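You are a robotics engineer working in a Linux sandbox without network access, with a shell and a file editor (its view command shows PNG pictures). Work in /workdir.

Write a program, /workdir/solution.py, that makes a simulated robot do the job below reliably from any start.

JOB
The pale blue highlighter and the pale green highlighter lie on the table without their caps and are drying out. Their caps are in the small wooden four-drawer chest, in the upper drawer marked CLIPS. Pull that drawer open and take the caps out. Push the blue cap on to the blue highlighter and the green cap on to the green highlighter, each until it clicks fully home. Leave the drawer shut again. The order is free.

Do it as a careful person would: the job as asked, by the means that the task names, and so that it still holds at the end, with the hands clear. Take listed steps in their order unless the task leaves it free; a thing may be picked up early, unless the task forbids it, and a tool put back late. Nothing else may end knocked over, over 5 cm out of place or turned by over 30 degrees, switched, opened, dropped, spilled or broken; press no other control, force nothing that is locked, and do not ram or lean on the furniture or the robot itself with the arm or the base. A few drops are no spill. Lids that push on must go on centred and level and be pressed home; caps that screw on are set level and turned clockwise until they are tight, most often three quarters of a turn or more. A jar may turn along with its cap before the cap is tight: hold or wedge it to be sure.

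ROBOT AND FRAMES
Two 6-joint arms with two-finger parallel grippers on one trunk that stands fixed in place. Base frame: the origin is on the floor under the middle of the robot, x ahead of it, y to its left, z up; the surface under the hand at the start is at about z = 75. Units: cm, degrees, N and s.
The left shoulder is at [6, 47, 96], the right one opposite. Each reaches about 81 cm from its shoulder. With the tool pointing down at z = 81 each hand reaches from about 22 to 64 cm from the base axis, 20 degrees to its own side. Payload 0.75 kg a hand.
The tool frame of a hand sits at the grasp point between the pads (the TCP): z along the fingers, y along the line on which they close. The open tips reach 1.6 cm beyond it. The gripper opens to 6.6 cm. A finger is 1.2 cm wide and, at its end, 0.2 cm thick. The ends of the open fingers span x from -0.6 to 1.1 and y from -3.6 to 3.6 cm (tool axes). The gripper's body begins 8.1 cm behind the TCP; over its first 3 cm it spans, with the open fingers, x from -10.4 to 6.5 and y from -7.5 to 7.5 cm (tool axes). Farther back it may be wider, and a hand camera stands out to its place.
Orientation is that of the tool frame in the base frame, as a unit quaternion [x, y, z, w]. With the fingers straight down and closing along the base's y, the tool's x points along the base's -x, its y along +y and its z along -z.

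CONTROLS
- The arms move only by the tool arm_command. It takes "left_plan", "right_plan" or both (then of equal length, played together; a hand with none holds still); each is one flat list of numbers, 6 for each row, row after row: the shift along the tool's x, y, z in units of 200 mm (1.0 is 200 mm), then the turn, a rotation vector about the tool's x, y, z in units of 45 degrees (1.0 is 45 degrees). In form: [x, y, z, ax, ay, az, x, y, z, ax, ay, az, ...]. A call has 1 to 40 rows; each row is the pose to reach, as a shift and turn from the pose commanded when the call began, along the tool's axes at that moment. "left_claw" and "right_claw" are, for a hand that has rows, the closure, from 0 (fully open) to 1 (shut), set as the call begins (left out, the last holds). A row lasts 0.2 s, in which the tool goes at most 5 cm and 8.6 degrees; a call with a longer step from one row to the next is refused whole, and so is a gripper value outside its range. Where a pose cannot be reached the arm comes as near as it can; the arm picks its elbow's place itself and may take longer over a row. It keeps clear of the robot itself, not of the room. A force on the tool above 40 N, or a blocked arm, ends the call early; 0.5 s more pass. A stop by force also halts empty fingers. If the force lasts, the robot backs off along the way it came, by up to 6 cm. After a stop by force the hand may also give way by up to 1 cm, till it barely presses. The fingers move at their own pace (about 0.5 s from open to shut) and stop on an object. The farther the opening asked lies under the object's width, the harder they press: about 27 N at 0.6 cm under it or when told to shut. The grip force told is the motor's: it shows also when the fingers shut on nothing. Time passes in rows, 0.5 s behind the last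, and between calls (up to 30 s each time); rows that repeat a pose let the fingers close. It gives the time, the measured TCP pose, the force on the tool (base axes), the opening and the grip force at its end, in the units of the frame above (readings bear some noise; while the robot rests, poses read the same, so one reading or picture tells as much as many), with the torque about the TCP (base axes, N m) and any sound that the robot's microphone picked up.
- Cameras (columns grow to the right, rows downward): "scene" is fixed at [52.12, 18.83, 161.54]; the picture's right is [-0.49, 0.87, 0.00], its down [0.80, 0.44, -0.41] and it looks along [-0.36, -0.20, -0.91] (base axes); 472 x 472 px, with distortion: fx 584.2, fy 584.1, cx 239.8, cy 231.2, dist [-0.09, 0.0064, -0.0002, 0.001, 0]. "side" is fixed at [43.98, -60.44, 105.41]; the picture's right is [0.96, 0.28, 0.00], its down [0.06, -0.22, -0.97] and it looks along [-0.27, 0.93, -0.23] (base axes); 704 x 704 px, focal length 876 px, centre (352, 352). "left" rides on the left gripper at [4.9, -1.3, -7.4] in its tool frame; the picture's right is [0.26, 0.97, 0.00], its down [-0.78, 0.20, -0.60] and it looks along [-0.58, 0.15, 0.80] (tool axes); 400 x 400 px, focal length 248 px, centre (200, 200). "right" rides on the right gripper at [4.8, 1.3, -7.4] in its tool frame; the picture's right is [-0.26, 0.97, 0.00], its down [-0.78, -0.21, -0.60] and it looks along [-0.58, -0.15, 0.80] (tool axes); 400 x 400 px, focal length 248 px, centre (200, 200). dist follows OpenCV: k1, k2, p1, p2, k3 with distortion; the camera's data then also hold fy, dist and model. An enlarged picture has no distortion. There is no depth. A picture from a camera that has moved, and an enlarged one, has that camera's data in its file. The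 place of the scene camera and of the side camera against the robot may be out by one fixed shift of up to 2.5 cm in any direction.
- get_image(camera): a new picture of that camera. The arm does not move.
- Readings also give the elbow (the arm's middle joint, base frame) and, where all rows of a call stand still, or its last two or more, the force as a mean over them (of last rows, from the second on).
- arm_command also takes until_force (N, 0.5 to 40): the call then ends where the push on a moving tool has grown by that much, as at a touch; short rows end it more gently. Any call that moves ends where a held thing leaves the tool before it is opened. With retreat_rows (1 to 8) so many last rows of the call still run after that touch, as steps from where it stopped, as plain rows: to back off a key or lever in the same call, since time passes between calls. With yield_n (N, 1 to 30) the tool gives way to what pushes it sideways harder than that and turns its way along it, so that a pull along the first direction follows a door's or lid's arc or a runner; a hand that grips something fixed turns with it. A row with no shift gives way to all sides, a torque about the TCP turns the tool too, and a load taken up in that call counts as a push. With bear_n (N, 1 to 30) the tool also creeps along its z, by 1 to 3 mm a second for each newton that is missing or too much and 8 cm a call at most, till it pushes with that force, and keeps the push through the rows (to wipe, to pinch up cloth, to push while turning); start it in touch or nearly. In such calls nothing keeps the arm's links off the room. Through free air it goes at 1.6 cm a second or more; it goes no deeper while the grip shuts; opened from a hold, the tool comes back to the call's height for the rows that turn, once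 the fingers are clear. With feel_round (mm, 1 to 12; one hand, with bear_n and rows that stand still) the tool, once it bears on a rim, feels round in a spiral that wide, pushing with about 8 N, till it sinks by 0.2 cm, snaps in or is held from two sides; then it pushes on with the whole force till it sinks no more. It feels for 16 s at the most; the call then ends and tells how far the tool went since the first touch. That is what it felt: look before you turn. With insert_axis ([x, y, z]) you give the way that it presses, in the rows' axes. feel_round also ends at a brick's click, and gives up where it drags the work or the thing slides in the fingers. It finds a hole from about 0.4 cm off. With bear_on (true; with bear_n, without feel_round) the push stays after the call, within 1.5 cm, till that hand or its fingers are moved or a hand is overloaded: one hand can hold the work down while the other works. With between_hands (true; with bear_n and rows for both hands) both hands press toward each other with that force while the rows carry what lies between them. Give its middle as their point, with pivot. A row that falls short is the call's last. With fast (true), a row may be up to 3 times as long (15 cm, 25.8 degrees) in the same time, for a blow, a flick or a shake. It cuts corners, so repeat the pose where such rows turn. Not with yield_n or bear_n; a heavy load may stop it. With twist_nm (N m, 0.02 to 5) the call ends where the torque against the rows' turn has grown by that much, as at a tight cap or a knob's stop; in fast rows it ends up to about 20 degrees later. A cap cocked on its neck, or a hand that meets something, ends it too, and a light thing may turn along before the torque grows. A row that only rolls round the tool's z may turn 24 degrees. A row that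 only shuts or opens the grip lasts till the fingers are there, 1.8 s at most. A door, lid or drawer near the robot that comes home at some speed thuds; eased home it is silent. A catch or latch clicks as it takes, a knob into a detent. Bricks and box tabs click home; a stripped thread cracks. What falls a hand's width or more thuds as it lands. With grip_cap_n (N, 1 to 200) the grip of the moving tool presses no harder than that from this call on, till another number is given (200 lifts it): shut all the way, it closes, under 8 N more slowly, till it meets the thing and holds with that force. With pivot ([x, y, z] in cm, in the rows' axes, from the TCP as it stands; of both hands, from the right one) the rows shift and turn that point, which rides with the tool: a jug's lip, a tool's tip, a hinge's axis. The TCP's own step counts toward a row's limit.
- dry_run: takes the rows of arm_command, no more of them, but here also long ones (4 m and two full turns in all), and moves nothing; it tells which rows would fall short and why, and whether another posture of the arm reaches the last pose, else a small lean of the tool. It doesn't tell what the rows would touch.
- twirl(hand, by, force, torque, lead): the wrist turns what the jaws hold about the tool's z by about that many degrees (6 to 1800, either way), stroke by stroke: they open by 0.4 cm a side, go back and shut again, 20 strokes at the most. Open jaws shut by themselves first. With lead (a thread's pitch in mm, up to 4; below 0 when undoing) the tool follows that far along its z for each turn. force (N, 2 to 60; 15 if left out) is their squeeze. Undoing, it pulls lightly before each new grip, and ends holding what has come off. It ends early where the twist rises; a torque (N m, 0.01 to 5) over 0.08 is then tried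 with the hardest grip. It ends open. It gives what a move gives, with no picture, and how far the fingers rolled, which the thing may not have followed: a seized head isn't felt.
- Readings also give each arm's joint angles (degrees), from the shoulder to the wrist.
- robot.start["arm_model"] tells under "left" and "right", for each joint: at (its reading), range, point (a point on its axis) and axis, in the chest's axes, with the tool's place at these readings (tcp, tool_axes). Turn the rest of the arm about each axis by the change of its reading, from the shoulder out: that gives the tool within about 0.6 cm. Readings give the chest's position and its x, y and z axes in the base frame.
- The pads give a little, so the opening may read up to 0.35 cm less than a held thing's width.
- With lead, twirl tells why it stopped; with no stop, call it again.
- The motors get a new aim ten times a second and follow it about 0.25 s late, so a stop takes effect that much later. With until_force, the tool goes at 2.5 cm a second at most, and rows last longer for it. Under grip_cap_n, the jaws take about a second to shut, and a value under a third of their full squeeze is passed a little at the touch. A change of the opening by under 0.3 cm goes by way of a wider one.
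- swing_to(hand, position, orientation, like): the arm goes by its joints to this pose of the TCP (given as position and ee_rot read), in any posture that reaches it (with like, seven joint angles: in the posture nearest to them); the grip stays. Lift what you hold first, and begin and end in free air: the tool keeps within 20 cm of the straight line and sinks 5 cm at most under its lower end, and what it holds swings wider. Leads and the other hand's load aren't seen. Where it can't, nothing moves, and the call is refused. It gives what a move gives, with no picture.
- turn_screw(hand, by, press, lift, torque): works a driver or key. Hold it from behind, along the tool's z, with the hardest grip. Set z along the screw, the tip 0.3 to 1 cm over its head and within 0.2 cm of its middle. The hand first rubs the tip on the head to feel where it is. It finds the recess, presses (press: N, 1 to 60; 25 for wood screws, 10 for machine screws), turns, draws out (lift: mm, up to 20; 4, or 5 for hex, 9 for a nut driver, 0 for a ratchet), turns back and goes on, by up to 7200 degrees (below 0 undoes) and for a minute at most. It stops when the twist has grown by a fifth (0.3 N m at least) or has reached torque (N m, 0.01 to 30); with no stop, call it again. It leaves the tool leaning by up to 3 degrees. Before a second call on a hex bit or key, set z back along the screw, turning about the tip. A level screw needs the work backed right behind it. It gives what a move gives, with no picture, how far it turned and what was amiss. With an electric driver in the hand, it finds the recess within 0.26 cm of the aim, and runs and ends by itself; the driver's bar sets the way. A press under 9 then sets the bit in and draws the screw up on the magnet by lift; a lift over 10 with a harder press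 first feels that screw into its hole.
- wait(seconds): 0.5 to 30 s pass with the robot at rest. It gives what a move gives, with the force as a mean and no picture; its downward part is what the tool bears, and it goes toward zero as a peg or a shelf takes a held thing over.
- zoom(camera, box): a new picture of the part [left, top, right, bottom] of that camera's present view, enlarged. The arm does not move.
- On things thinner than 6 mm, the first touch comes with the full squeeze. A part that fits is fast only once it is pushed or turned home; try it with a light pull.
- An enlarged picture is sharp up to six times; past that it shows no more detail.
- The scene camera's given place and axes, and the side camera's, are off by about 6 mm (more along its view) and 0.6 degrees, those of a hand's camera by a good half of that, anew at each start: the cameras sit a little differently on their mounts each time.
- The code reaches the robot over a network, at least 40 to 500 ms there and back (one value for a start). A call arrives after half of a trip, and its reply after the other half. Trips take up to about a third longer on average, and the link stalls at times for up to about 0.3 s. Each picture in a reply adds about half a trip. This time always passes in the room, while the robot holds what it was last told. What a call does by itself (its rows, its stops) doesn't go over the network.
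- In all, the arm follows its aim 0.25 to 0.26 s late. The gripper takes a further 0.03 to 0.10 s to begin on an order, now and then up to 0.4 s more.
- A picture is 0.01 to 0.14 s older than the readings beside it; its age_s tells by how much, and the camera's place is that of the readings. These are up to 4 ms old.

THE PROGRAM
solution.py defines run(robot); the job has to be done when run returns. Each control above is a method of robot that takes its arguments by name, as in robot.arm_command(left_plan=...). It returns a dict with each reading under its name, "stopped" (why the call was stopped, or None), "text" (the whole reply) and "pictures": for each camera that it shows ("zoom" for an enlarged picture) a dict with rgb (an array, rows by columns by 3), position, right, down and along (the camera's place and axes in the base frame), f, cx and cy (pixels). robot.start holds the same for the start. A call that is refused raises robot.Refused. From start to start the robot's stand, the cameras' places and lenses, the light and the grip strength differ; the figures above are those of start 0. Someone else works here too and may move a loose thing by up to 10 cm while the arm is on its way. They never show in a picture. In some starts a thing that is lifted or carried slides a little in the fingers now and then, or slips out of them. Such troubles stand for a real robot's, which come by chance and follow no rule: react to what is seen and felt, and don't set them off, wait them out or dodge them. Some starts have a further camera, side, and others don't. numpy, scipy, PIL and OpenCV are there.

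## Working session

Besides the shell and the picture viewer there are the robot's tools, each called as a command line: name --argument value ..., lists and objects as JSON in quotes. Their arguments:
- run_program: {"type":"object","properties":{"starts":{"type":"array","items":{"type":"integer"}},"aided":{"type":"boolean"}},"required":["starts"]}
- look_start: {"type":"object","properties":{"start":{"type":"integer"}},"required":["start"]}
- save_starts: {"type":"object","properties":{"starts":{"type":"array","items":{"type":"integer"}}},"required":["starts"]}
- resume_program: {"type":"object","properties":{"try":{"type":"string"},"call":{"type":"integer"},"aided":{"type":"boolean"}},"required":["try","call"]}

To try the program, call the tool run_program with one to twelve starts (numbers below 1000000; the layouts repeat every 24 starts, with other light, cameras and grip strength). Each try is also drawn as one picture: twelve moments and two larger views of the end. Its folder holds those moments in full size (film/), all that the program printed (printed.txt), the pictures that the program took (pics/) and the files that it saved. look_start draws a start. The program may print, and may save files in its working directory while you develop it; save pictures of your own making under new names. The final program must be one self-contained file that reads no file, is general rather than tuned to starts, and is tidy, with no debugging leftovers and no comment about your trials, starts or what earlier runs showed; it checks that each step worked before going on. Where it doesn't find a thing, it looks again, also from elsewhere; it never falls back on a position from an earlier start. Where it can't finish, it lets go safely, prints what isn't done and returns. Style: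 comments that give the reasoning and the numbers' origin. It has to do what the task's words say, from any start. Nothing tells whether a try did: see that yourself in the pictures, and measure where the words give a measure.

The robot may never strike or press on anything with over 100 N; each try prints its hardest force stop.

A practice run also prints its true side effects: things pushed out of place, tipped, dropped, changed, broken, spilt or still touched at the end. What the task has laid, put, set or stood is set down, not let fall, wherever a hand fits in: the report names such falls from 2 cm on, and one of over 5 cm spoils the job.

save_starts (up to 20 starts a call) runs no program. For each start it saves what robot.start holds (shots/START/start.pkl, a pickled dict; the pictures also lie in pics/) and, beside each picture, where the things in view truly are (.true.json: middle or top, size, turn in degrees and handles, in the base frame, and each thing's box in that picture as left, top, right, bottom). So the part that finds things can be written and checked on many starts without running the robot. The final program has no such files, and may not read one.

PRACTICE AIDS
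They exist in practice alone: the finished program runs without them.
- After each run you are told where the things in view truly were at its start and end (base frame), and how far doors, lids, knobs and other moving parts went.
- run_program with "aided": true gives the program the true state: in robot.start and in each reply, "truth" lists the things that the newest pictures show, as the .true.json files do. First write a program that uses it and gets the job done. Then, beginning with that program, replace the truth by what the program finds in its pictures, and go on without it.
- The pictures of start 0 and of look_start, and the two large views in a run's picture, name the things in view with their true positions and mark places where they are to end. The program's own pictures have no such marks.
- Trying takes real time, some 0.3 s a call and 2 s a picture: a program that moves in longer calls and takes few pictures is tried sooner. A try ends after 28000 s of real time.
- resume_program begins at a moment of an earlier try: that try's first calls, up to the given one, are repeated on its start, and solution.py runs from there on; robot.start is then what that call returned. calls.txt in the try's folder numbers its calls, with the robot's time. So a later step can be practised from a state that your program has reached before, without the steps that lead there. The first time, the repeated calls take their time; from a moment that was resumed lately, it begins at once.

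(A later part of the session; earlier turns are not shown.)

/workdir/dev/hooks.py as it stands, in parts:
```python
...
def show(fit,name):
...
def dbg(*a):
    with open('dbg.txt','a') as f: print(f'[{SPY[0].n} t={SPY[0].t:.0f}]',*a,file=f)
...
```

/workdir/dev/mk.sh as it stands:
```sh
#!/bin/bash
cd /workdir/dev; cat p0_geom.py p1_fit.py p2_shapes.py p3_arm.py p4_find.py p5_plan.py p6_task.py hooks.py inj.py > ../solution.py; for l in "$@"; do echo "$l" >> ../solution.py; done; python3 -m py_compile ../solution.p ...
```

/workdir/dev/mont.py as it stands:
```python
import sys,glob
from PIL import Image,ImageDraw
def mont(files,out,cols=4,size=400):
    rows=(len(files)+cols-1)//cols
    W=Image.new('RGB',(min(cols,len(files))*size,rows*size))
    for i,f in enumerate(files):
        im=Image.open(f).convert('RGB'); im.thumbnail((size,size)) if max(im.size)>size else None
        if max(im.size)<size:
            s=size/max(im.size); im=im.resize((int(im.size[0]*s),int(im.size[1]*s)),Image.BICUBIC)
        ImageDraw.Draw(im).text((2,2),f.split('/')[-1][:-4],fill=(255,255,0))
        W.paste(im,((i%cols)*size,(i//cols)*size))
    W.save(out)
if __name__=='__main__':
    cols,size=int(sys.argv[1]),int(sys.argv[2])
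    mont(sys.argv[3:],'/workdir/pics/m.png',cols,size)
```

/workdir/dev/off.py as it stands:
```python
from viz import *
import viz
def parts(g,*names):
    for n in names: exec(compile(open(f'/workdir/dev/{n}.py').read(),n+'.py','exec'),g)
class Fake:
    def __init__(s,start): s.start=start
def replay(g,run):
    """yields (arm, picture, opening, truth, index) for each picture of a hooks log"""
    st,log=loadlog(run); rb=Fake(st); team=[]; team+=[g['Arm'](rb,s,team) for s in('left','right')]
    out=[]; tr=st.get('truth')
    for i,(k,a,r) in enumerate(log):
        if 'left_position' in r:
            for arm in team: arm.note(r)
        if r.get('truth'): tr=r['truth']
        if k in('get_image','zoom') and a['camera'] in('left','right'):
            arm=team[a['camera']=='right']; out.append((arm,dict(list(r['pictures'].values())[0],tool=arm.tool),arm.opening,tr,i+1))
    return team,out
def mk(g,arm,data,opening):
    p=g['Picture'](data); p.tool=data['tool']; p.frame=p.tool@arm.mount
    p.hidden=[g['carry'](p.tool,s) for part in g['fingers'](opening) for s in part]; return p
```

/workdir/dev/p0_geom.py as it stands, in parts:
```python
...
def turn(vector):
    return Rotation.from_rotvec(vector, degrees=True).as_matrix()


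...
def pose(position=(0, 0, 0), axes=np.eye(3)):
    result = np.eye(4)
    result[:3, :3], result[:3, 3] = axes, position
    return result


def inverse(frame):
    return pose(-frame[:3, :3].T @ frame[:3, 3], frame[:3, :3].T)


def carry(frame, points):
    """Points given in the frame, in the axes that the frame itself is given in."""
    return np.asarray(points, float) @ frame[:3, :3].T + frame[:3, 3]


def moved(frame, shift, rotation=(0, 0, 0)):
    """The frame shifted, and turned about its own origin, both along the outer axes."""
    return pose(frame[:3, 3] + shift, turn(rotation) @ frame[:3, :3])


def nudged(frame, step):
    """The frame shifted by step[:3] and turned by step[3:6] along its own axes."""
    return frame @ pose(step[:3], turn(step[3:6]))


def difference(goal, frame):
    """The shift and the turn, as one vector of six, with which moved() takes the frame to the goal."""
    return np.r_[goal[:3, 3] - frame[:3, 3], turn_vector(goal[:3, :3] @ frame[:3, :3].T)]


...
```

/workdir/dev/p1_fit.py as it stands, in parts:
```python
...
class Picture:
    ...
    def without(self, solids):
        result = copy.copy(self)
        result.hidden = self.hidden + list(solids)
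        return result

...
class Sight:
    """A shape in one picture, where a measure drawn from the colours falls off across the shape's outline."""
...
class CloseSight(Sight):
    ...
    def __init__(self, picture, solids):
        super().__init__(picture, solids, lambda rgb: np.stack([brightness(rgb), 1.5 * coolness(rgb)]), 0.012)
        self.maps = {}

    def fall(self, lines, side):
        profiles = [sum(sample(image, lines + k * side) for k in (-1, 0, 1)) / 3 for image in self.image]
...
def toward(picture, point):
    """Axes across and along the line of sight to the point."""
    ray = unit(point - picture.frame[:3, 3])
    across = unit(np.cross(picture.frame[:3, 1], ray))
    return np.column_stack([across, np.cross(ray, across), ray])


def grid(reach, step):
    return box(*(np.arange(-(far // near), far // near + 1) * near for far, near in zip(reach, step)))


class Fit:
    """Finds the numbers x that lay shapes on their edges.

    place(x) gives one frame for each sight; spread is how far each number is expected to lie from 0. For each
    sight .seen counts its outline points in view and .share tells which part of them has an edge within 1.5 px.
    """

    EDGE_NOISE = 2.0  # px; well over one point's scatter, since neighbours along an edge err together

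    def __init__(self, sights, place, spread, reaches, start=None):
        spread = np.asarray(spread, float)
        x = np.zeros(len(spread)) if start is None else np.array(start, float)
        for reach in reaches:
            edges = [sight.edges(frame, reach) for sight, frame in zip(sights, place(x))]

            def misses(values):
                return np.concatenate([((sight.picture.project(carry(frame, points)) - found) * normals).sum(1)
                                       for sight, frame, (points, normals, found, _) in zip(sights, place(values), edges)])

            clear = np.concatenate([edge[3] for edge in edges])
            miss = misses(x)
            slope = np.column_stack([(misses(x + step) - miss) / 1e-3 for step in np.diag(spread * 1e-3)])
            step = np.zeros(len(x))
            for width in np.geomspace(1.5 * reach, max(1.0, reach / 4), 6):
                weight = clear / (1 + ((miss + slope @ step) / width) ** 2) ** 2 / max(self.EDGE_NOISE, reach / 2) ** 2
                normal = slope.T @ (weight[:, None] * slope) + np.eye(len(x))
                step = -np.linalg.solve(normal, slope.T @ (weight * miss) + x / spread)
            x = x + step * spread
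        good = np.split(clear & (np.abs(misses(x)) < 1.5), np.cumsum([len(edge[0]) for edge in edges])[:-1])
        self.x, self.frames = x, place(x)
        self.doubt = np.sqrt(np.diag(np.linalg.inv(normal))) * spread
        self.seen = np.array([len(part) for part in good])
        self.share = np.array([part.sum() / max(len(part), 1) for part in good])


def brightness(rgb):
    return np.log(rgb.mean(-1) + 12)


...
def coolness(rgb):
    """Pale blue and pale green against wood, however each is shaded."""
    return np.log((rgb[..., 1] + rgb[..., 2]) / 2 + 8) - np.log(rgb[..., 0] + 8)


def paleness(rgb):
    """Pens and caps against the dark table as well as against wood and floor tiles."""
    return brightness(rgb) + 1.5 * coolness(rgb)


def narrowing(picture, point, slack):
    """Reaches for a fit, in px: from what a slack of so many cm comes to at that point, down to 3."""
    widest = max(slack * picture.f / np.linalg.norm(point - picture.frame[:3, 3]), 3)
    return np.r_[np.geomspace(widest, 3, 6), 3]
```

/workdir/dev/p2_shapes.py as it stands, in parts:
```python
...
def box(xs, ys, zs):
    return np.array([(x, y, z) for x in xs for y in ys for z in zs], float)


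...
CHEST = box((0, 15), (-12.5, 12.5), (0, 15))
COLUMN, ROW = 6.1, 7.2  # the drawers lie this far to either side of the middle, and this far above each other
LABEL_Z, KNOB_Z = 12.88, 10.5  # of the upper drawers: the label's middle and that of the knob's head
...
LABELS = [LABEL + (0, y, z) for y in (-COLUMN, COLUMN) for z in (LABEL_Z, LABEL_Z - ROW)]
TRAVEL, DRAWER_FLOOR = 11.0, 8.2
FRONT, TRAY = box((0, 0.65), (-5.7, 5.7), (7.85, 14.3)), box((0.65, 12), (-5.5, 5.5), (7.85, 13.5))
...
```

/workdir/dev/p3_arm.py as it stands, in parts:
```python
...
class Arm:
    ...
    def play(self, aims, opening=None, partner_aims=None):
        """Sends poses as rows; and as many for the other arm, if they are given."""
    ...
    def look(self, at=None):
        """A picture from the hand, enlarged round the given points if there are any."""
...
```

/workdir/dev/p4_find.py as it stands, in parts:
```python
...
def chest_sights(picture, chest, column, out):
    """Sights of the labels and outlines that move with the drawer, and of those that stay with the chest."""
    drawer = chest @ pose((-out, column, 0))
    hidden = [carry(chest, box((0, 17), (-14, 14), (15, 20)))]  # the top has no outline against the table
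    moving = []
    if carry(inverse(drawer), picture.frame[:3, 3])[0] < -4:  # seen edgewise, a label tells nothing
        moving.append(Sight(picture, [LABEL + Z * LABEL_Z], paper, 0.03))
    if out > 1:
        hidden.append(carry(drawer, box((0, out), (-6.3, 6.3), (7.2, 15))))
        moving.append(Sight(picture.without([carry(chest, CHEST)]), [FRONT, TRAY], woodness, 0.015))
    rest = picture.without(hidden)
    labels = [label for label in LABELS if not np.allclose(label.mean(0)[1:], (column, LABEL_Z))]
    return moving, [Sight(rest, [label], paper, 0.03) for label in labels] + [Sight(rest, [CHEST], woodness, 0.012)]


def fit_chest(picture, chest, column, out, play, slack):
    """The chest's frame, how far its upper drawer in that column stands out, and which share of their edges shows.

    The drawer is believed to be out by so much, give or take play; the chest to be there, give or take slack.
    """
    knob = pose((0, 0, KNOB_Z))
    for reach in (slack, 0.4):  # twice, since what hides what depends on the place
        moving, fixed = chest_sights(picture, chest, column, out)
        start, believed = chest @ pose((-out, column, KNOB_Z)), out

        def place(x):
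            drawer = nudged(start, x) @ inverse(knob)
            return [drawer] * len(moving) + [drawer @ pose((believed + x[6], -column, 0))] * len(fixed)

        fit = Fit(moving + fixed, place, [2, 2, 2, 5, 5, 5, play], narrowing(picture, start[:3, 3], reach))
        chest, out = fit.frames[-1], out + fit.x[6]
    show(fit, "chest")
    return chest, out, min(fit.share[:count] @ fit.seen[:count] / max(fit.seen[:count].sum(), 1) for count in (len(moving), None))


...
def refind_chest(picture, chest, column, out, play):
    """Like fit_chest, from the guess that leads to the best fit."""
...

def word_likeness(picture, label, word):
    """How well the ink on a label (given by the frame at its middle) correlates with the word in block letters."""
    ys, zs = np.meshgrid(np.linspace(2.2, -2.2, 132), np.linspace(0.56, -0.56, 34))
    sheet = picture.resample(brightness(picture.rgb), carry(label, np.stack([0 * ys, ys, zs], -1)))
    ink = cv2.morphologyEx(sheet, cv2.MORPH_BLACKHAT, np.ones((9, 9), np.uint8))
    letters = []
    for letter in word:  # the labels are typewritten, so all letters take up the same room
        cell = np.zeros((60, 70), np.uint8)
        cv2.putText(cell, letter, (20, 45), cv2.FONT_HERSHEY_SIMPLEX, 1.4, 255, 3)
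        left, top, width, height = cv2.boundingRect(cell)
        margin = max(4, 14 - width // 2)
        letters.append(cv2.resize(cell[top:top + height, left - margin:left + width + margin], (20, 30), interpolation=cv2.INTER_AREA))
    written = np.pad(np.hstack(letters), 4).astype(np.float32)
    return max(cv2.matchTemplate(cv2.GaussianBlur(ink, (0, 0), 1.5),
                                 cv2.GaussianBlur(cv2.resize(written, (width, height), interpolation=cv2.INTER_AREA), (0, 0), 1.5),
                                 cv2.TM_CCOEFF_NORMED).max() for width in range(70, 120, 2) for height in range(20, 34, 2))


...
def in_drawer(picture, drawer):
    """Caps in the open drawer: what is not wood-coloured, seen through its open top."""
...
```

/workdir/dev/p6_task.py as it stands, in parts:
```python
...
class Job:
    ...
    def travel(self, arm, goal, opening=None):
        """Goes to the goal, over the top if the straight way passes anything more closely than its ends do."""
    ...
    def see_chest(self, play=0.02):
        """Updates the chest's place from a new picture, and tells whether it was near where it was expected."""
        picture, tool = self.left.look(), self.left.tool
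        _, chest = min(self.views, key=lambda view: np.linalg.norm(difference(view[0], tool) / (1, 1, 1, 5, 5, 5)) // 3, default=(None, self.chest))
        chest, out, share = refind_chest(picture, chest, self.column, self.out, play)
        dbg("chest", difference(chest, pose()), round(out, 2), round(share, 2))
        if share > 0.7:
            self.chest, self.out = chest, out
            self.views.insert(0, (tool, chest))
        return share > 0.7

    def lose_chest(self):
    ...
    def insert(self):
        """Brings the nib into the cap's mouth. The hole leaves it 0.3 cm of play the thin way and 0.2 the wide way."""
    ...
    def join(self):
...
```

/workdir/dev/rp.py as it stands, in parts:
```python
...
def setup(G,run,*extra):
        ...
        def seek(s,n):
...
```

View /workdir/pics/m.png

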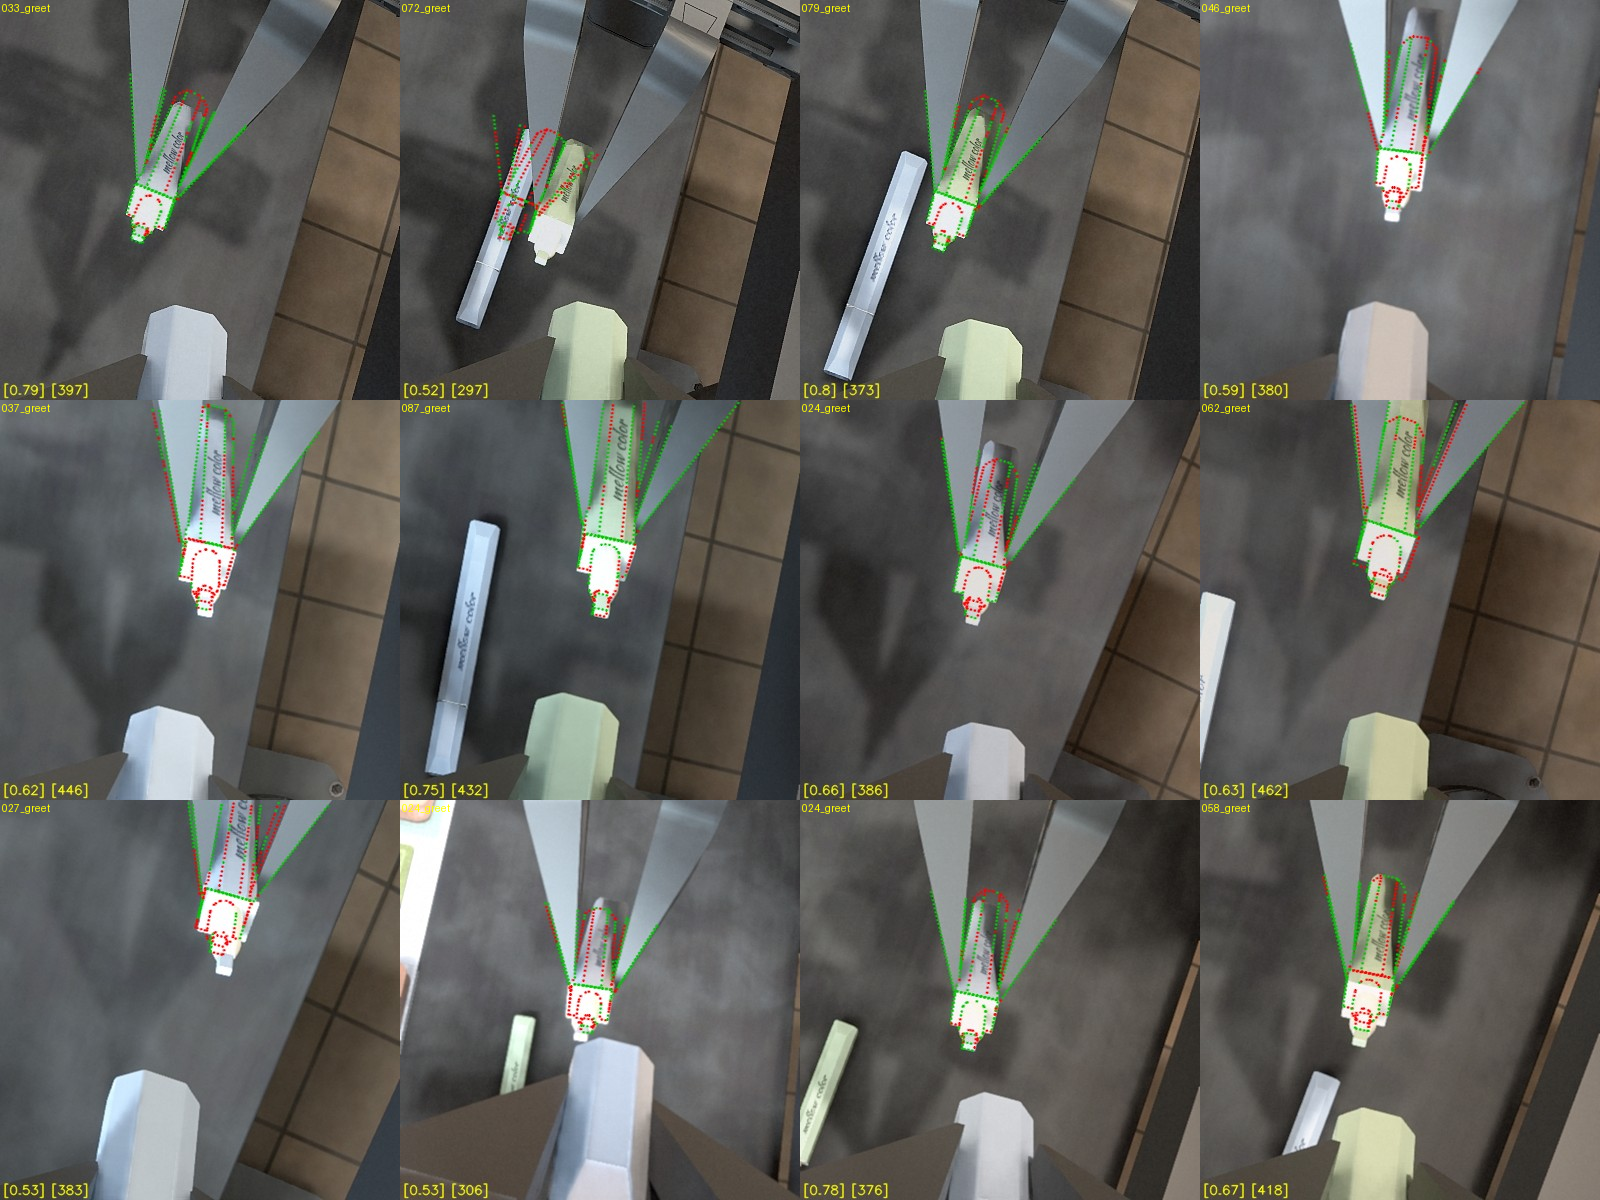

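```bash
cd /workdir/dev; mkdir -p bak; cp p*.py bak/; python3 - <<'E'
import re
def sub(f,a,b,n=1):
    s=open(f).read(); assert s.count(a)>=1,(f,a); assert n==0 or s.count(a)==n,(f,a,s.count(a)); open(f,'w').write(s.replace(a,b))
# --- fit
sub('p1_fit.py','''        self.maps = {}

''','''        self.blocked |= cv2.erode((picture.rgb.min(-1) > 240).astype(np.uint8), np.ones((9, 9))) > 0  # overexposed
        self.maps = {}

''')
sub('p1_fit.py','''def grid(reach, step):
    return box(*(np.arange(-(far // near), far // near + 1) * near for far, near in zip(reach, step)))
''','''def grid(reach, step):
    return box(*(np.arange(-(far // near), far // near + 1) * near for far, near in zip(reach, step)))


def rivals(shifts, scores, count):
    """The best-scoring shifts that lie over 0.8 cm apart in their first two numbers, that is, across the view."""
    for _ in range(count):
        best = shifts[scores.argmax()]
        yield best
        scores = np.where(np.linalg.norm((shifts - best)[:, :2], axis=1) < 0.8, -np.inf, scores)


def best_of(fits, enough):
    """The fit with the most edge points for it over those against it; or the first whose share is enough."""
    tried = []
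    for fit in fits:
        if fit.overall > enough:
            return fit
        tried.append(fit)
    return max(tried, key=lambda fit: fit.seen.sum() * (fit.overall - 0.4))
''')
sub('p1_fit.py','''        self.doubt = np.sqrt(np.diag(np.linalg.inv(normal))) * spread
''','')
sub('p1_fit.py','''        self.share = np.array([part.sum() / max(len(part), 1) for part in good])
''','''        self.share = np.array([part.sum() / max(len(part), 1) for part in good])
        self.overall = self.share @ self.seen / max(self.seen.sum(), 1)
''')
sub('p1_fit.py','''def paleness(rgb):
    """Pens and caps against the dark table as well as against wood and floor tiles."""
    return brightness(rgb) + 1.5 * coolness(rgb)


''','')
# --- chest
s=open('p4_find.py').read()
a=s.index('def fit_chest'); b=s.index('def word_likeness')
s=s[:a]+'''def fit_chest(picture, chest, column, out, play):
    """The fit of the chest, with its frame last and with how far the upper drawer in that column stands out (.out).

    The chest is believed to be there, give or take 0.9 cm, and the drawer to be out by so much, give or take play.
    """
    knob = pose((0, 0, KNOB_Z))
    for slack in (0.9, 0.4):  # twice, since what hides what depends on the place
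        moving, fixed = chest_sights(picture, chest, column, out)
        start, believed = chest @ pose((-out, column, KNOB_Z)), out

        def place(x):
            drawer = nudged(start, x) @ inverse(knob)
            return [drawer] * len(moving) + [drawer @ pose((believed + x[6], -column, 0))] * len(fixed)

        fit = Fit(moving + fixed, place, [2, 2, 2, 5, 5, 5, play], narrowing(picture, start[:3, 3], slack))
        chest, out = fit.frames[-1], out + fit.x[6]
    # The drawer is what the hand goes for, so a good fit of all the rest must not make up for a bad one of it.
    fit.out, fit.overall = out, min(fit.overall, fit.share[:len(moving)] @ fit.seen[:len(moving)] / max(fit.seen[:len(moving)].sum(), 1))
    show(fit, "chest")
    return fit


def chest_fits(picture, chest, column, out, play):
    """Fits from the belief; then from places within 4 cm of it, since from another posture the arm reads the chest's
    place that much differently; then, if the drawer may have moved, from all along its travel."""
    yield fit_chest(picture, chest, column, out, play)
    moving, fixed = chest_sights(picture, chest, column, out)
    drawer = chest @ pose((-out, column, 0))
    shifts, axes = grid((4, 4, 3), (0.25, 0.25, 0.75)), toward(picture, carry(drawer, Z * KNOB_Z))
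    scores = sum(weight * sight.scores(frame, shifts @ axes.T, 0.25)
                 for sights, frame, weight in ((moving, drawer, 4), (fixed, chest, 1)) for sight in sights)
    for shift in rivals(shifts, scores, 5):
        yield fit_chest(picture, moved(chest, axes @ shift), column, out, play)
    for other in np.arange(0, TRAVEL + 0.1) if play > 0.3 else ():
        yield fit_chest(picture, chest, column, other, play)


'''+s[b:]
open('p4_find.py','w').write(s)
sub('p6_task.py','''        chest, out, share = refind_chest(picture, chest, self.column, self.out, play)
        dbg("chest", difference(chest, pose()), round(out, 2), round(share, 2))
        if share > 0.7:
            self.chest, self.out = chest, out
            self.views.insert(0, (tool, chest))
        return share > 0.7
''','''        fit = best_of(chest_fits(picture, chest, self.column, self.out, play), 0.9 if fit_enough else 0.9)
        dbg("chest", difference(fit.frames[-1], pose()), round(fit.out, 2), round(fit.overall, 2))
        if fit.overall > 0.7:
            self.chest, self.out = fit.frames[-1], fit.out
            self.views.insert(0, (tool, self.chest))
        return fit.overall > 0.7
'''.replace("0.9 if fit_enough else 0.9","0.9"))
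E
cat > t30.py <<'E'
# replays see_chest of logged runs, from perturbed beliefs
from rp import *
import glob,re,time
G=globals(); rng=np.random.default_rng(0); pert=float(sys.argv[1]); bad=0; N=0
for d in sorted(glob.glob('/workdir/runs/'+sys.argv[2])):
    run=d.split('/')[-1]; j,rb,log=setup(G,run); G['dbg']=lambda *a:None
    if len(sys.argv)<4: G['show']=lambda *a:None
    out=[]; prev=None; T=0
    for m in re.finditer(r'\[(\d+) t=\d+\] chest \[([^\]]*)\] (\S+) (\S+)\n',open(d+'/dbg.txt').read()):
        n=int(m.group(1))
        if len(sys.argv)>3 and str(n) not in sys.argv[3:]: continue
        rb.seek(n); j.left.still=True
        pic=j.left.look()
        ch=moved(j.chest@pose((-j.out,-6,10)),rng.uniform(-1,1,3)*pert,rng.uniform(-1,1,3)*pert)@pose((j.out,6,-10))
        t=time.time(); f=best_of(chest_fits(pic,ch,-COLUMN,j.out,0.6),0.9); T=max(T,time.time()-t); c,o,sh=f.frames[-1],f.out,f.overall
        old=np.array(m.group(2).split(),float); oo=float(m.group(3))
        knob=lambda c,o: carry(c,(-o,-COLUMN,KNOB_Z))
        e=np.linalg.norm(knob(c,o)-knob(pose(old[:3],turn(old[3:])),oo))
        N+=1; bad+=sh<0.7
        if sh<0.8 or e>0.35 or abs(o-oo)>0.4: out.append(f'{n}: old {m.group(4)} out {oo:.1f} new {sh:.2f} out {o:.1f} d {e:.1f}')
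    print(d[-11:],round(T,1),' | '.join(out))
print(bad,N)
E
python3 t30.py 0 '024*'; python3 t30.py 1.5 '024*'
```

```text
/024_start1 2.1 42: old 0.77 out 11.1 new 0.77 out 11.1 d 0.0 | 381: old 0.87 out 9.6 new 0.81 out 11.0 d 5.1 | 386: old 0.59 out 9.5 new 0.90 out 11.0 d 1.0
024_start12 0.1 
/024_start5 1.6 62: old 0.96 out 11.3 new 1.00 out 11.0 d 1.4 | 298: old 0.88 out 10.9 new 0.45 out 9.9 d 2.2
/024_start8 1.9 285: old 0.94 out 8.5 new 0.94 out 8.1 d 0.0
/024_start9 1.8 277: old 1.0 out 11.0 new 1.00 out 10.5 d 0.0
1 84
/024_start1 2.2 42: old 0.77 out 11.1 new 0.77 out 11.1 d 0.0 | 370: old 0.87 out -0.1 new 1.00 out 9.0 d 9.3 | 381: old 0.87 out 9.6 new 0.81 out 11.0 d 5.1 | 386: old 0.59 out 9.5 new 0.60 out 9.5 d 0.0
024_start12 0.7 261: old 1.0 out 10.8 new 1.00 out 10.4 d 0.0
/024_start5 1.6 62: old 0.96 out 11.3 new 0.98 out 11.0 d 1.3
/024_start8 1.9 285: old 0.94 out 8.5 new 0.94 out 8.1 d 0.0
/024_start9 1.8 63: old 0.93 out 11.2 new 0.78 out 11.5 d 2.4 | 277: old 1.0 out 11.0 new 1.00 out 10.6 d 0.0
1 84
```

```bash
cd /workdir/dev; python3 t30.py 0 '024_start5' 62 298; mkdir -p /tmp/k; rm -f /tmp/k/*; cp /tmp/rp/dbg/00[1-3]* /tmp/k/; ls /tmp/rp/dbg; grep -n "^\[6[0-4] " ../runs/024_start5/dbg.txt ../runs/024_start9/dbg.txt | cut -c1-200; ls ../runs/024_start5/dbg | head -30 | tr '\n' ' '; python3 mont.py 3 500 /tmp/k/* ../runs/024_start5/dbg/02[0-4]*
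```

```text
/024_start5 1.9 62: old 0.96 out 11.3 new 1.00 out 11.0 d 1.4 | 298: old 0.88 out 10.9 new 0.45 out 9.9 d 2.2
1 2
001_chest.jpg
002_chest.jpg
003_chest.jpg
004_chest.jpg
005_chest.jpg
006_chest.jpg
007_chest.jpg
008_chest.jpg
009_chest.jpg
010_chest.jpg
011_chest.jpg
012_chest.jpg
013_chest.jpg
014_chest.jpg
015_chest.jpg
016_chest.jpg
017_chest.jpg
018_chest.jpg
019_chest.jpg
020_chest.jpg
../runs/024_start5/dbg.txt:29:[62 t=83] chest [41.58 23.32 75.07  4.78 -4.18 -2.96] 11.33 0.96
../runs/024_start5/dbg.txt:30:[63 t=83] cap [ 7.73  0.33 10.44] [-0.07 -0.09  0.99] 1.0 0.08
../runs/024_start5/dbg.txt:31:[63 t=83] cap [ 7.7  -3.71 10.55] [-0.07 -0.09  0.99] 1.0 -0.13
../runs/024_start5/dbg.txt:32:[64 t=83] examine [36.84 17.   84.89] [-0.08 -0.08  0.99] 90 [0.89]
../runs/024_start5/dbg.txt:33:[64 t=83] grip left ((np.float64(0.0), np.float64(20.0), np.float64(-13.0)), np.float64(0.81)) 3.4
../runs/024_start5/dbg.txt:34:[64 t=83]    travel left 2.9 [np.float64(3.2)]
../runs/024_start9/dbg.txt:28:[60 t=76]    travel left 3.0 [np.float64(4.2)]
../runs/024_start9/dbg.txt:29:[63 t=81] chest [35.79 16.89 73.76 -3.33  5.63  4.28] 11.15 0.93
../runs/024_start9/dbg.txt:30:[64 t=81] cap [ 7.52 -0.23 10.05] [0.08 0.05 1.  ] 1.0 0.13
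../runs/024_start9/dbg.txt:31:[64 t=81] cap [ 7.45 -4.1  10.13] [0.08 0.06 0.99] 0.98 -0.14
001_chest.jpg 002_chest.jpg 003_chest.jpg 004_chest.jpg 005_chest.jpg 006_chest.jpg 007_chest.jpg 008_chest.jpg 009_chest.jpg 010_chest.jpg 011_chest.jpg 012_chest.jpg 013_pen.jpg 014_pen.jpg 015_track.jpg 016_track.jpg 017_track.jpg 018_track.jpg 019_chest.jpg 020_chest.jpg 021_cap.jpg 022_cap.jpg 023_examine.jpg 024_track.jpg 025_track.jpg 026_track.jpg 027_track.jpg 028_track.jpg 029_held.jpg 030_held.jpg 
```

View /workdir/pics/m.png

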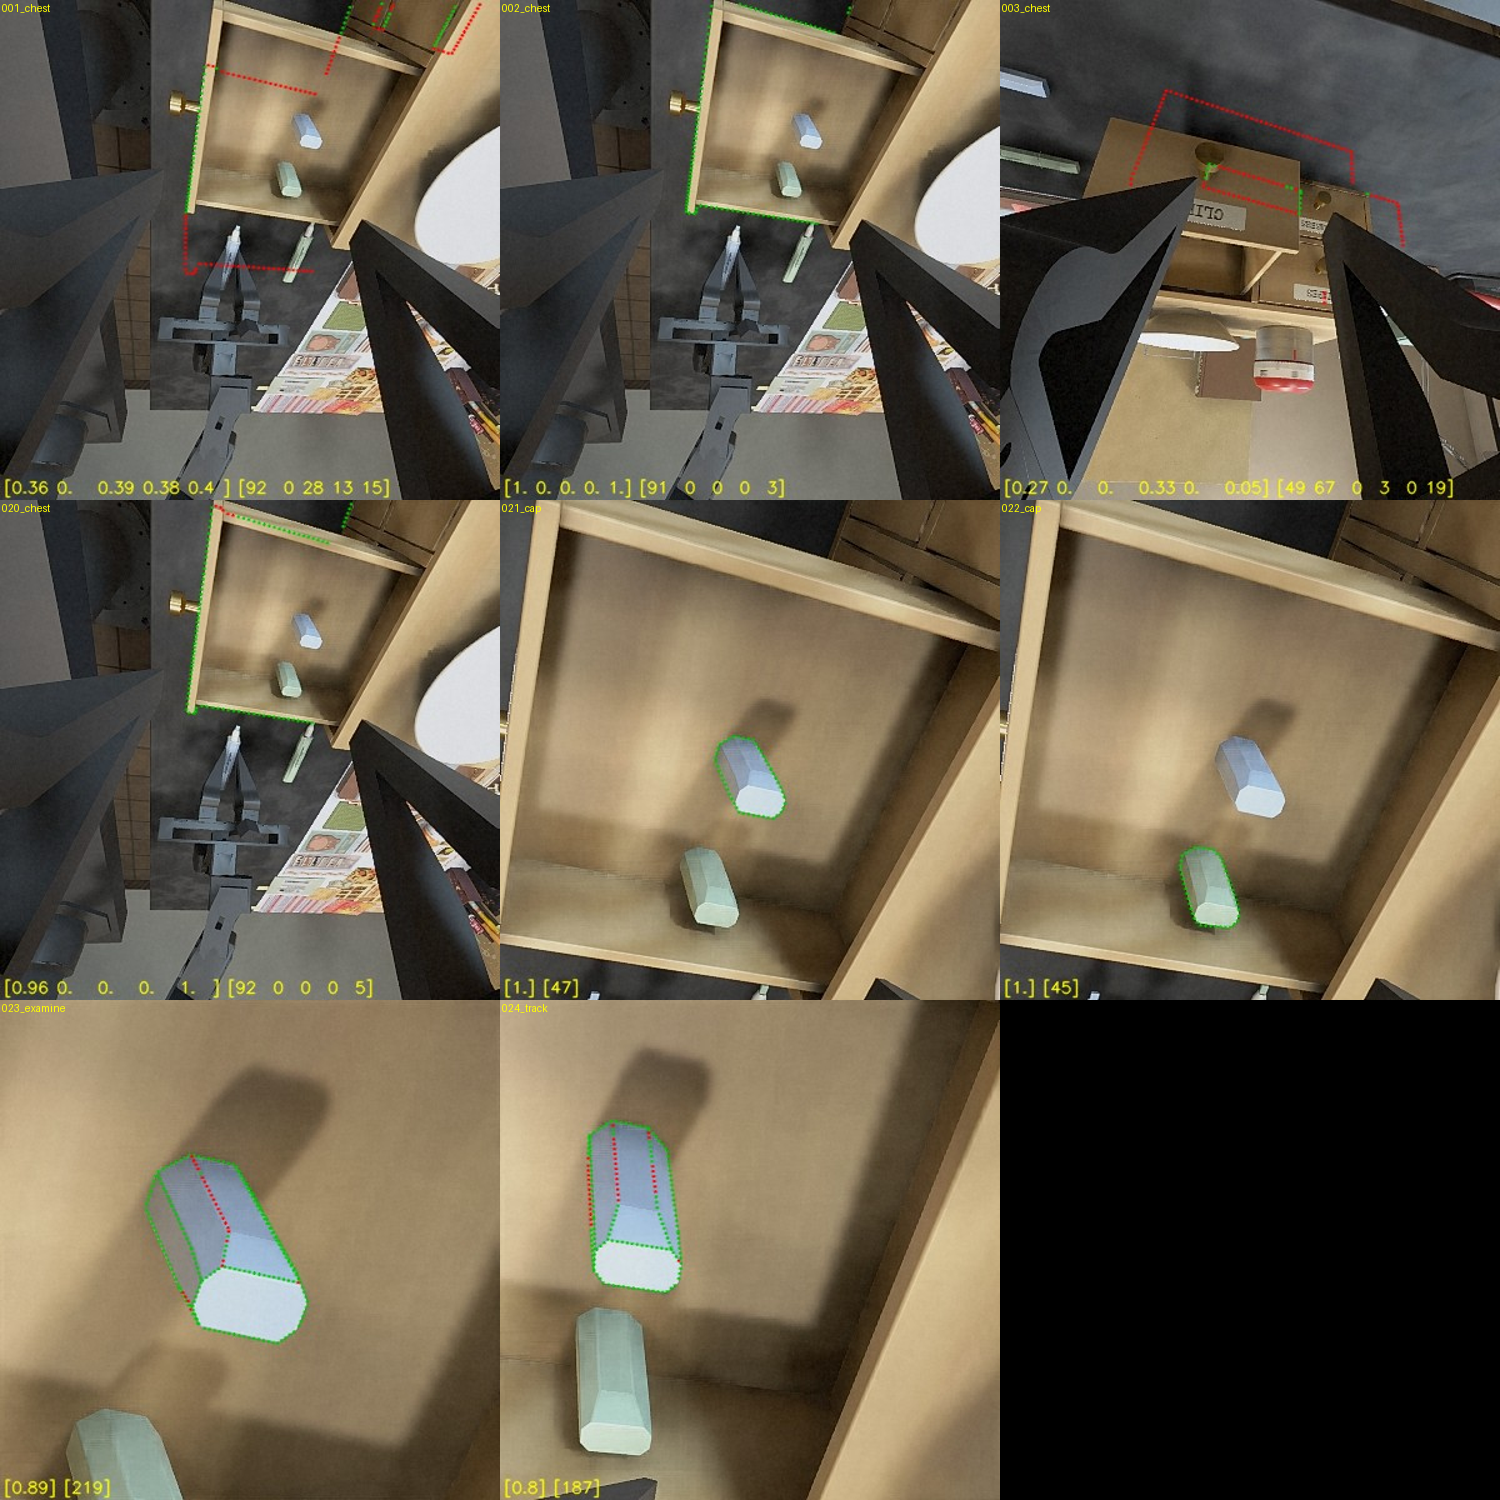

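```bash
cd /workdir/dev; python3 - <<'E'
def sub(f,a,b,n=1):
    s=open(f).read(); assert s.count(a)>=1,(f,a); assert n==0 or s.count(a)==n,(f,a,s.count(a)); open(f,'w').write(s.replace(a,b))
sub('p4_find.py','''        moving.append(Sight(picture.without([carry(chest, CHEST)]), [FRONT, TRAY], woodness, 0.015))
    rest = picture.without(hidden)
    labels = [label for label in LABELS if not np.allclose(label.mean(0)[1:], (column, LABEL_Z))]
    return moving, [Sight(rest, [label], paper, 0.03) for label in labels] + [Sight(rest, [CHEST], woodness, 0.012)]
''','''        moving.append(Sight(picture.without([carry(chest, CHEST)]), [FRONT, TRAY], woodness, 0.015))
        moving.append(Sight(picture.without([carry(chest, TOP), carry(drawer, FRONT)]), RIMS, brightness, 0.01))
    rest = picture.without(hidden)
    labels = [label for label in LABELS if not np.allclose(label.mean(0)[1:], (column, LABEL_Z))]
    top = Sight(picture.without([carry(chest, TOP * (1.1, 1.1, 1) + X)]), [TOP], brightness, 0.01)
    return moving, [Sight(rest, [label], paper, 0.03) for label in labels] + [top, Sight(rest, [CHEST], woodness, 0.012)]
''')
sub('p2_shapes.py','''
TIP = ''','''RIMS, TOP = [box((0.65, 12), (5.1 * side, 5.5 * side), (13.5,)) for side in (-1, 1)], CHEST[1::2]  # lit from above

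TIP = ''')
E
cat > t31.py <<'E'
# top views: chest fit, then the caps' places in the drawer
from rp import *
import glob,re,time
G=globals(); K=0
for d in sorted(sum([glob.glob('/workdir/runs/'+a) for a in sys.argv[1:]],[])):
    run=d.split('/')[-1]; j,rb,log=setup(G,run); G['dbg']=lambda *a:None; out=[]; sh_=G['show']; G['show']=lambda *a:None
    for n in sorted({int(m.group(1)) for m in re.finditer(r'\[(\d+) t=\d+\] cap ',open(d+'/dbg.txt').read())})[:3]:
        rb.seek(n-1); j.left.still=True
        f=best_of(chest_fits(j.left.look(),j.chest,-COLUMN,j.out,0.6),0.9); j.chest,j.out=f.frames[-1],f.out
        sh_(f,'c'); shutil.copy(sorted(glob.glob('dbg/*'))[-1],f'/tmp/k/{K:02d}_{run}.jpg'); K+=1
        caps=in_drawer(j.left.look(),j.drawer)
        print(run,n,np.round(f.share,2),f.seen,round(f.overall,2),round(f.out,2),*[carry(inverse(j.drawer),c.middle) for c in caps])
E
rm -f /tmp/k/*; python3 t31.py '024*' '022*' | sed 's/  */ /g'; python3 mont.py 5 330 $(ls /tmp/k/* | awk 'NR%2==1' | head -15)
```

```text
<function run at 0x7f8b2e2feb60> 63 [0.86 0.83 0. 0.66 0.58 1. 0.89] [ 91 127 0 35 24 91 18] 0.84 10.86 [ 7.45 -4.03 10.27] [ 7.52 -0.21 10.12]
<function run at 0x7f8b2e2feb60> 165 [0.94 0.7 0. 0.63 0.75 0.95 1. ] [ 87 120 0 19 12 91 13] 0.8 10.4 [ 7.32 -3.98 10.3 ]
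<function run at 0x7f8b2e2feb60> 177 [0.95 0.7 0. 0.74 0.75 0.9 1. ] [ 84 114 0 23 16 91 14] 0.81 10.05 [ 7.34 -3.99 10.31]
<function run at 0x7f8b2e46be20> 76 [0.97 0.98 0. 0.67 0.67 1. 1. ] [ 93 131 0 12 6 84 11] 0.97 10.79 [ 7.53 -0.24 10.04] [ 7.48 -4.11 10.21]
<function run at 0x7f8b2e46be20> 176 [0.96 0.98 0. 0.87 0.67 1. 1. ] [ 91 130 0 23 15 96 14] 0.96 10.75 [ 7.47 -4.09 10.25]
<function run at 0x7f8b2e46bb00> 64 [0.93 0.95 0. 0.74 0.89 1. 0.94] [ 92 131 0 27 18 78 16] 0.94 10.85 [ 7.58 -0.25 10.06] [ 7.5 -4.08 10.27]
<function run at 0x7f8b2e46bb00> 161 [0.82 0.97 0. 0.74 0.54 1. 1. ] [ 91 130 0 19 13 78 14] 0.91 10.79 [ 7.47 -4.11 10.23]
<function run at 0x7f8b2e46b240> 67 [0.92 0.98 0. 0. 0. 1. 1. ] [ 98 138 0 0 0 88 6] 0.95 10.98 [ 7.55 -0.22 10.06] [ 7.55 -4.22 10.02]
<function run at 0x7f8b2e46b240> 177 [0.97 0.97 0. 0.88 1. 1. 1. ] [ 92 131 0 25 12 104 14] 0.97 10.93 [ 7.54 -4.2 10.09]
<function run at 0x7f8b2e46b1a0> 63 [0.95 0.97 0. 0.81 0.86 1. 1. ] [ 93 130 0 21 14 84 14] 0.96 10.9 [ 7.62 -0.28 9.95] [ 7.53 -4.16 10.13]
<function run at 0x7f8b2e46b1a0> 161 [0.95 0.97 0. 0.76 0.8 1. 1. ] [ 91 130 0 17 10 95 13] 0.96 10.87 [ 7.57 -4.18 10.12]
<function run at 0x7f8b2e46b920> 64 [0.95 0.95 0. 0.85 0.89 1. 1. ] [ 91 131 0 26 18 79 15] 0.95 10.91 [ 7.54 -0.22 10.09] [ 7.49 -4.14 10.15]
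<function run at 0x7f8b2e46b920> 172 [0.94 0.91 0. 0.86 0.87 1. 1. ] [ 90 129 0 22 15 96 14] 0.93 10.82 [ 7.51 -4.16 10.12]
<function run at 0x7f8b2e46b880> 66 [0.88 0.89 0. 0.79 0.79 1. 1. ] [ 90 133 0 19 14 76 14] 0.89 10.73 [ 7.53 -0.19 10.15] [ 7.48 -4.08 10.25]
<function run at 0x7f8b2753ff60> 79 [0.92 0.97 0. 0.86 0.85 1. 1. ] [ 76 132 0 21 13 90 14] 0.95 10.91 [ 7.54 -0.26 10.01] [ 7.49 -4.16 10.15]
<function run at 0x7f8b2753ff60> 178 [0.92 0.98 0. 0.69 0.78 1. 1. ] [ 89 126 0 13 9 77 12] 0.95 10.87 [ 7.54 -4.24 10.03]
<function run at 0x7f8b274c5940> 63 [0.88 0.81 0. 0.75 0.6 1. 0.83] [ 91 129 0 36 25 91 18] 0.84 10.92 [ 7.48 -0.14 10.21] [ 7.46 -4.01 10.26]
<function run at 0x7f8b274c5940> 172 [0.94 0.77 0. 0.62 0.69 0.89 1. ] [ 90 126 0 21 13 92 14] 0.84 10.74 [ 7.38 -4.02 10.26]
<function run at 0x7f8b274c5940> 272 [0.89 0.78 0. 0.62 0.57 0.99 0.75] [ 90 129 0 39 28 92 20] 0.82 10.85 [ 7.38 -3.98 10.22]
<function run at 0x7f8b28386660> 66 [0.96 0.99 0. 0.77 0.67 1. 1. ] [ 96 135 0 13 6 98 12] 0.97 10.96 [ 7.56 -0.25 10.01] [ 7.53 -4.18 10.09]
<function run at 0x7f8b28386660> 169 [0.95 0.97 0. 0.82 0.78 1. 1. ] [ 93 128 0 17 9 86 12] 0.96 10.67 [ 7.28 -4.18 10.11]
<function run at 0x7f8b26dcc4a0> 63 [1. 0.97 0. 0. 0. 1. 1. ] [ 89 136 0 0 0 111 3] 0.98 10.91 [ 7.54 -0.21 10. ] [ 7.54 -4.19 10. ]
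<function run at 0x7f8b26dcc4a0> 169 [0.96 0.95 0. 0.82 1. 1. 1. ] [ 99 140 0 22 9 99 13] 0.95 11.02 [ 7.58 -4.2 10.1 ]
<function run at 0x7f8b283867a0> 66 [0.89 0.86 0. 0.73 0.64 1. 1. ] [ 92 132 0 15 11 76 14] 0.88 10.72 [ 7.52 -0.18 10.13] [ 7.48 -4.08 10.21]
<function run at 0x7f8b283867a0> 194 [0.93 0.8 0. 0.79 0.75 1. 1. ] [ 86 115 0 14 12 90 12] 0.86 10.01 [ 7.28 -4.08 10.23]
<function run at 0x7f8b283853a0> 64 [0.96 0.96 0. 0.91 0.82 0.99 0.94] [ 82 133 0 33 22 81 17] 0.95 10.99 [ 7.54 -0.22 10.07] [ 7.5 -4.13 10.16]
<function run at 0x7f8b283853a0> 169 [0.94 0.98 0. 0.76 0.75 1. 1. ] [ 90 127 0 17 12 88 13] 0.96 10.91 [ 7.55 -4.21 10.04]
<function run at 0x7f8b283853a0> 176 [0.94 0.97 0. 0.76 0.83 0.99 1. ] [ 93 132 0 17 12 75 13] 0.95 10.92 [ 7.53 -4.19 10.07]Traceback (most recent call last):
  File "/workdir/dev/mont.py", line 15, in <module>
    mont(sys.argv[3:],'/workdir/pics/m.png',cols,size)
    ~~~~^^^^^^^^^^^^^^^^^^^^^^^^^^^^^^^^^^^^^^^^^^^^^^
  File "/workdir/dev/mont.py", line 7, in mont
    im=Image.open(f).convert('RGB'); im.thumbnail((size,size)) if max(im.size)>size else None
       ~~~~~~~~~~^^^
    fp = builtins.open(filename, "rb")
FileNotFoundError: [Errno 2] No such file or directory: '/tmp/k/00_<function'
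```

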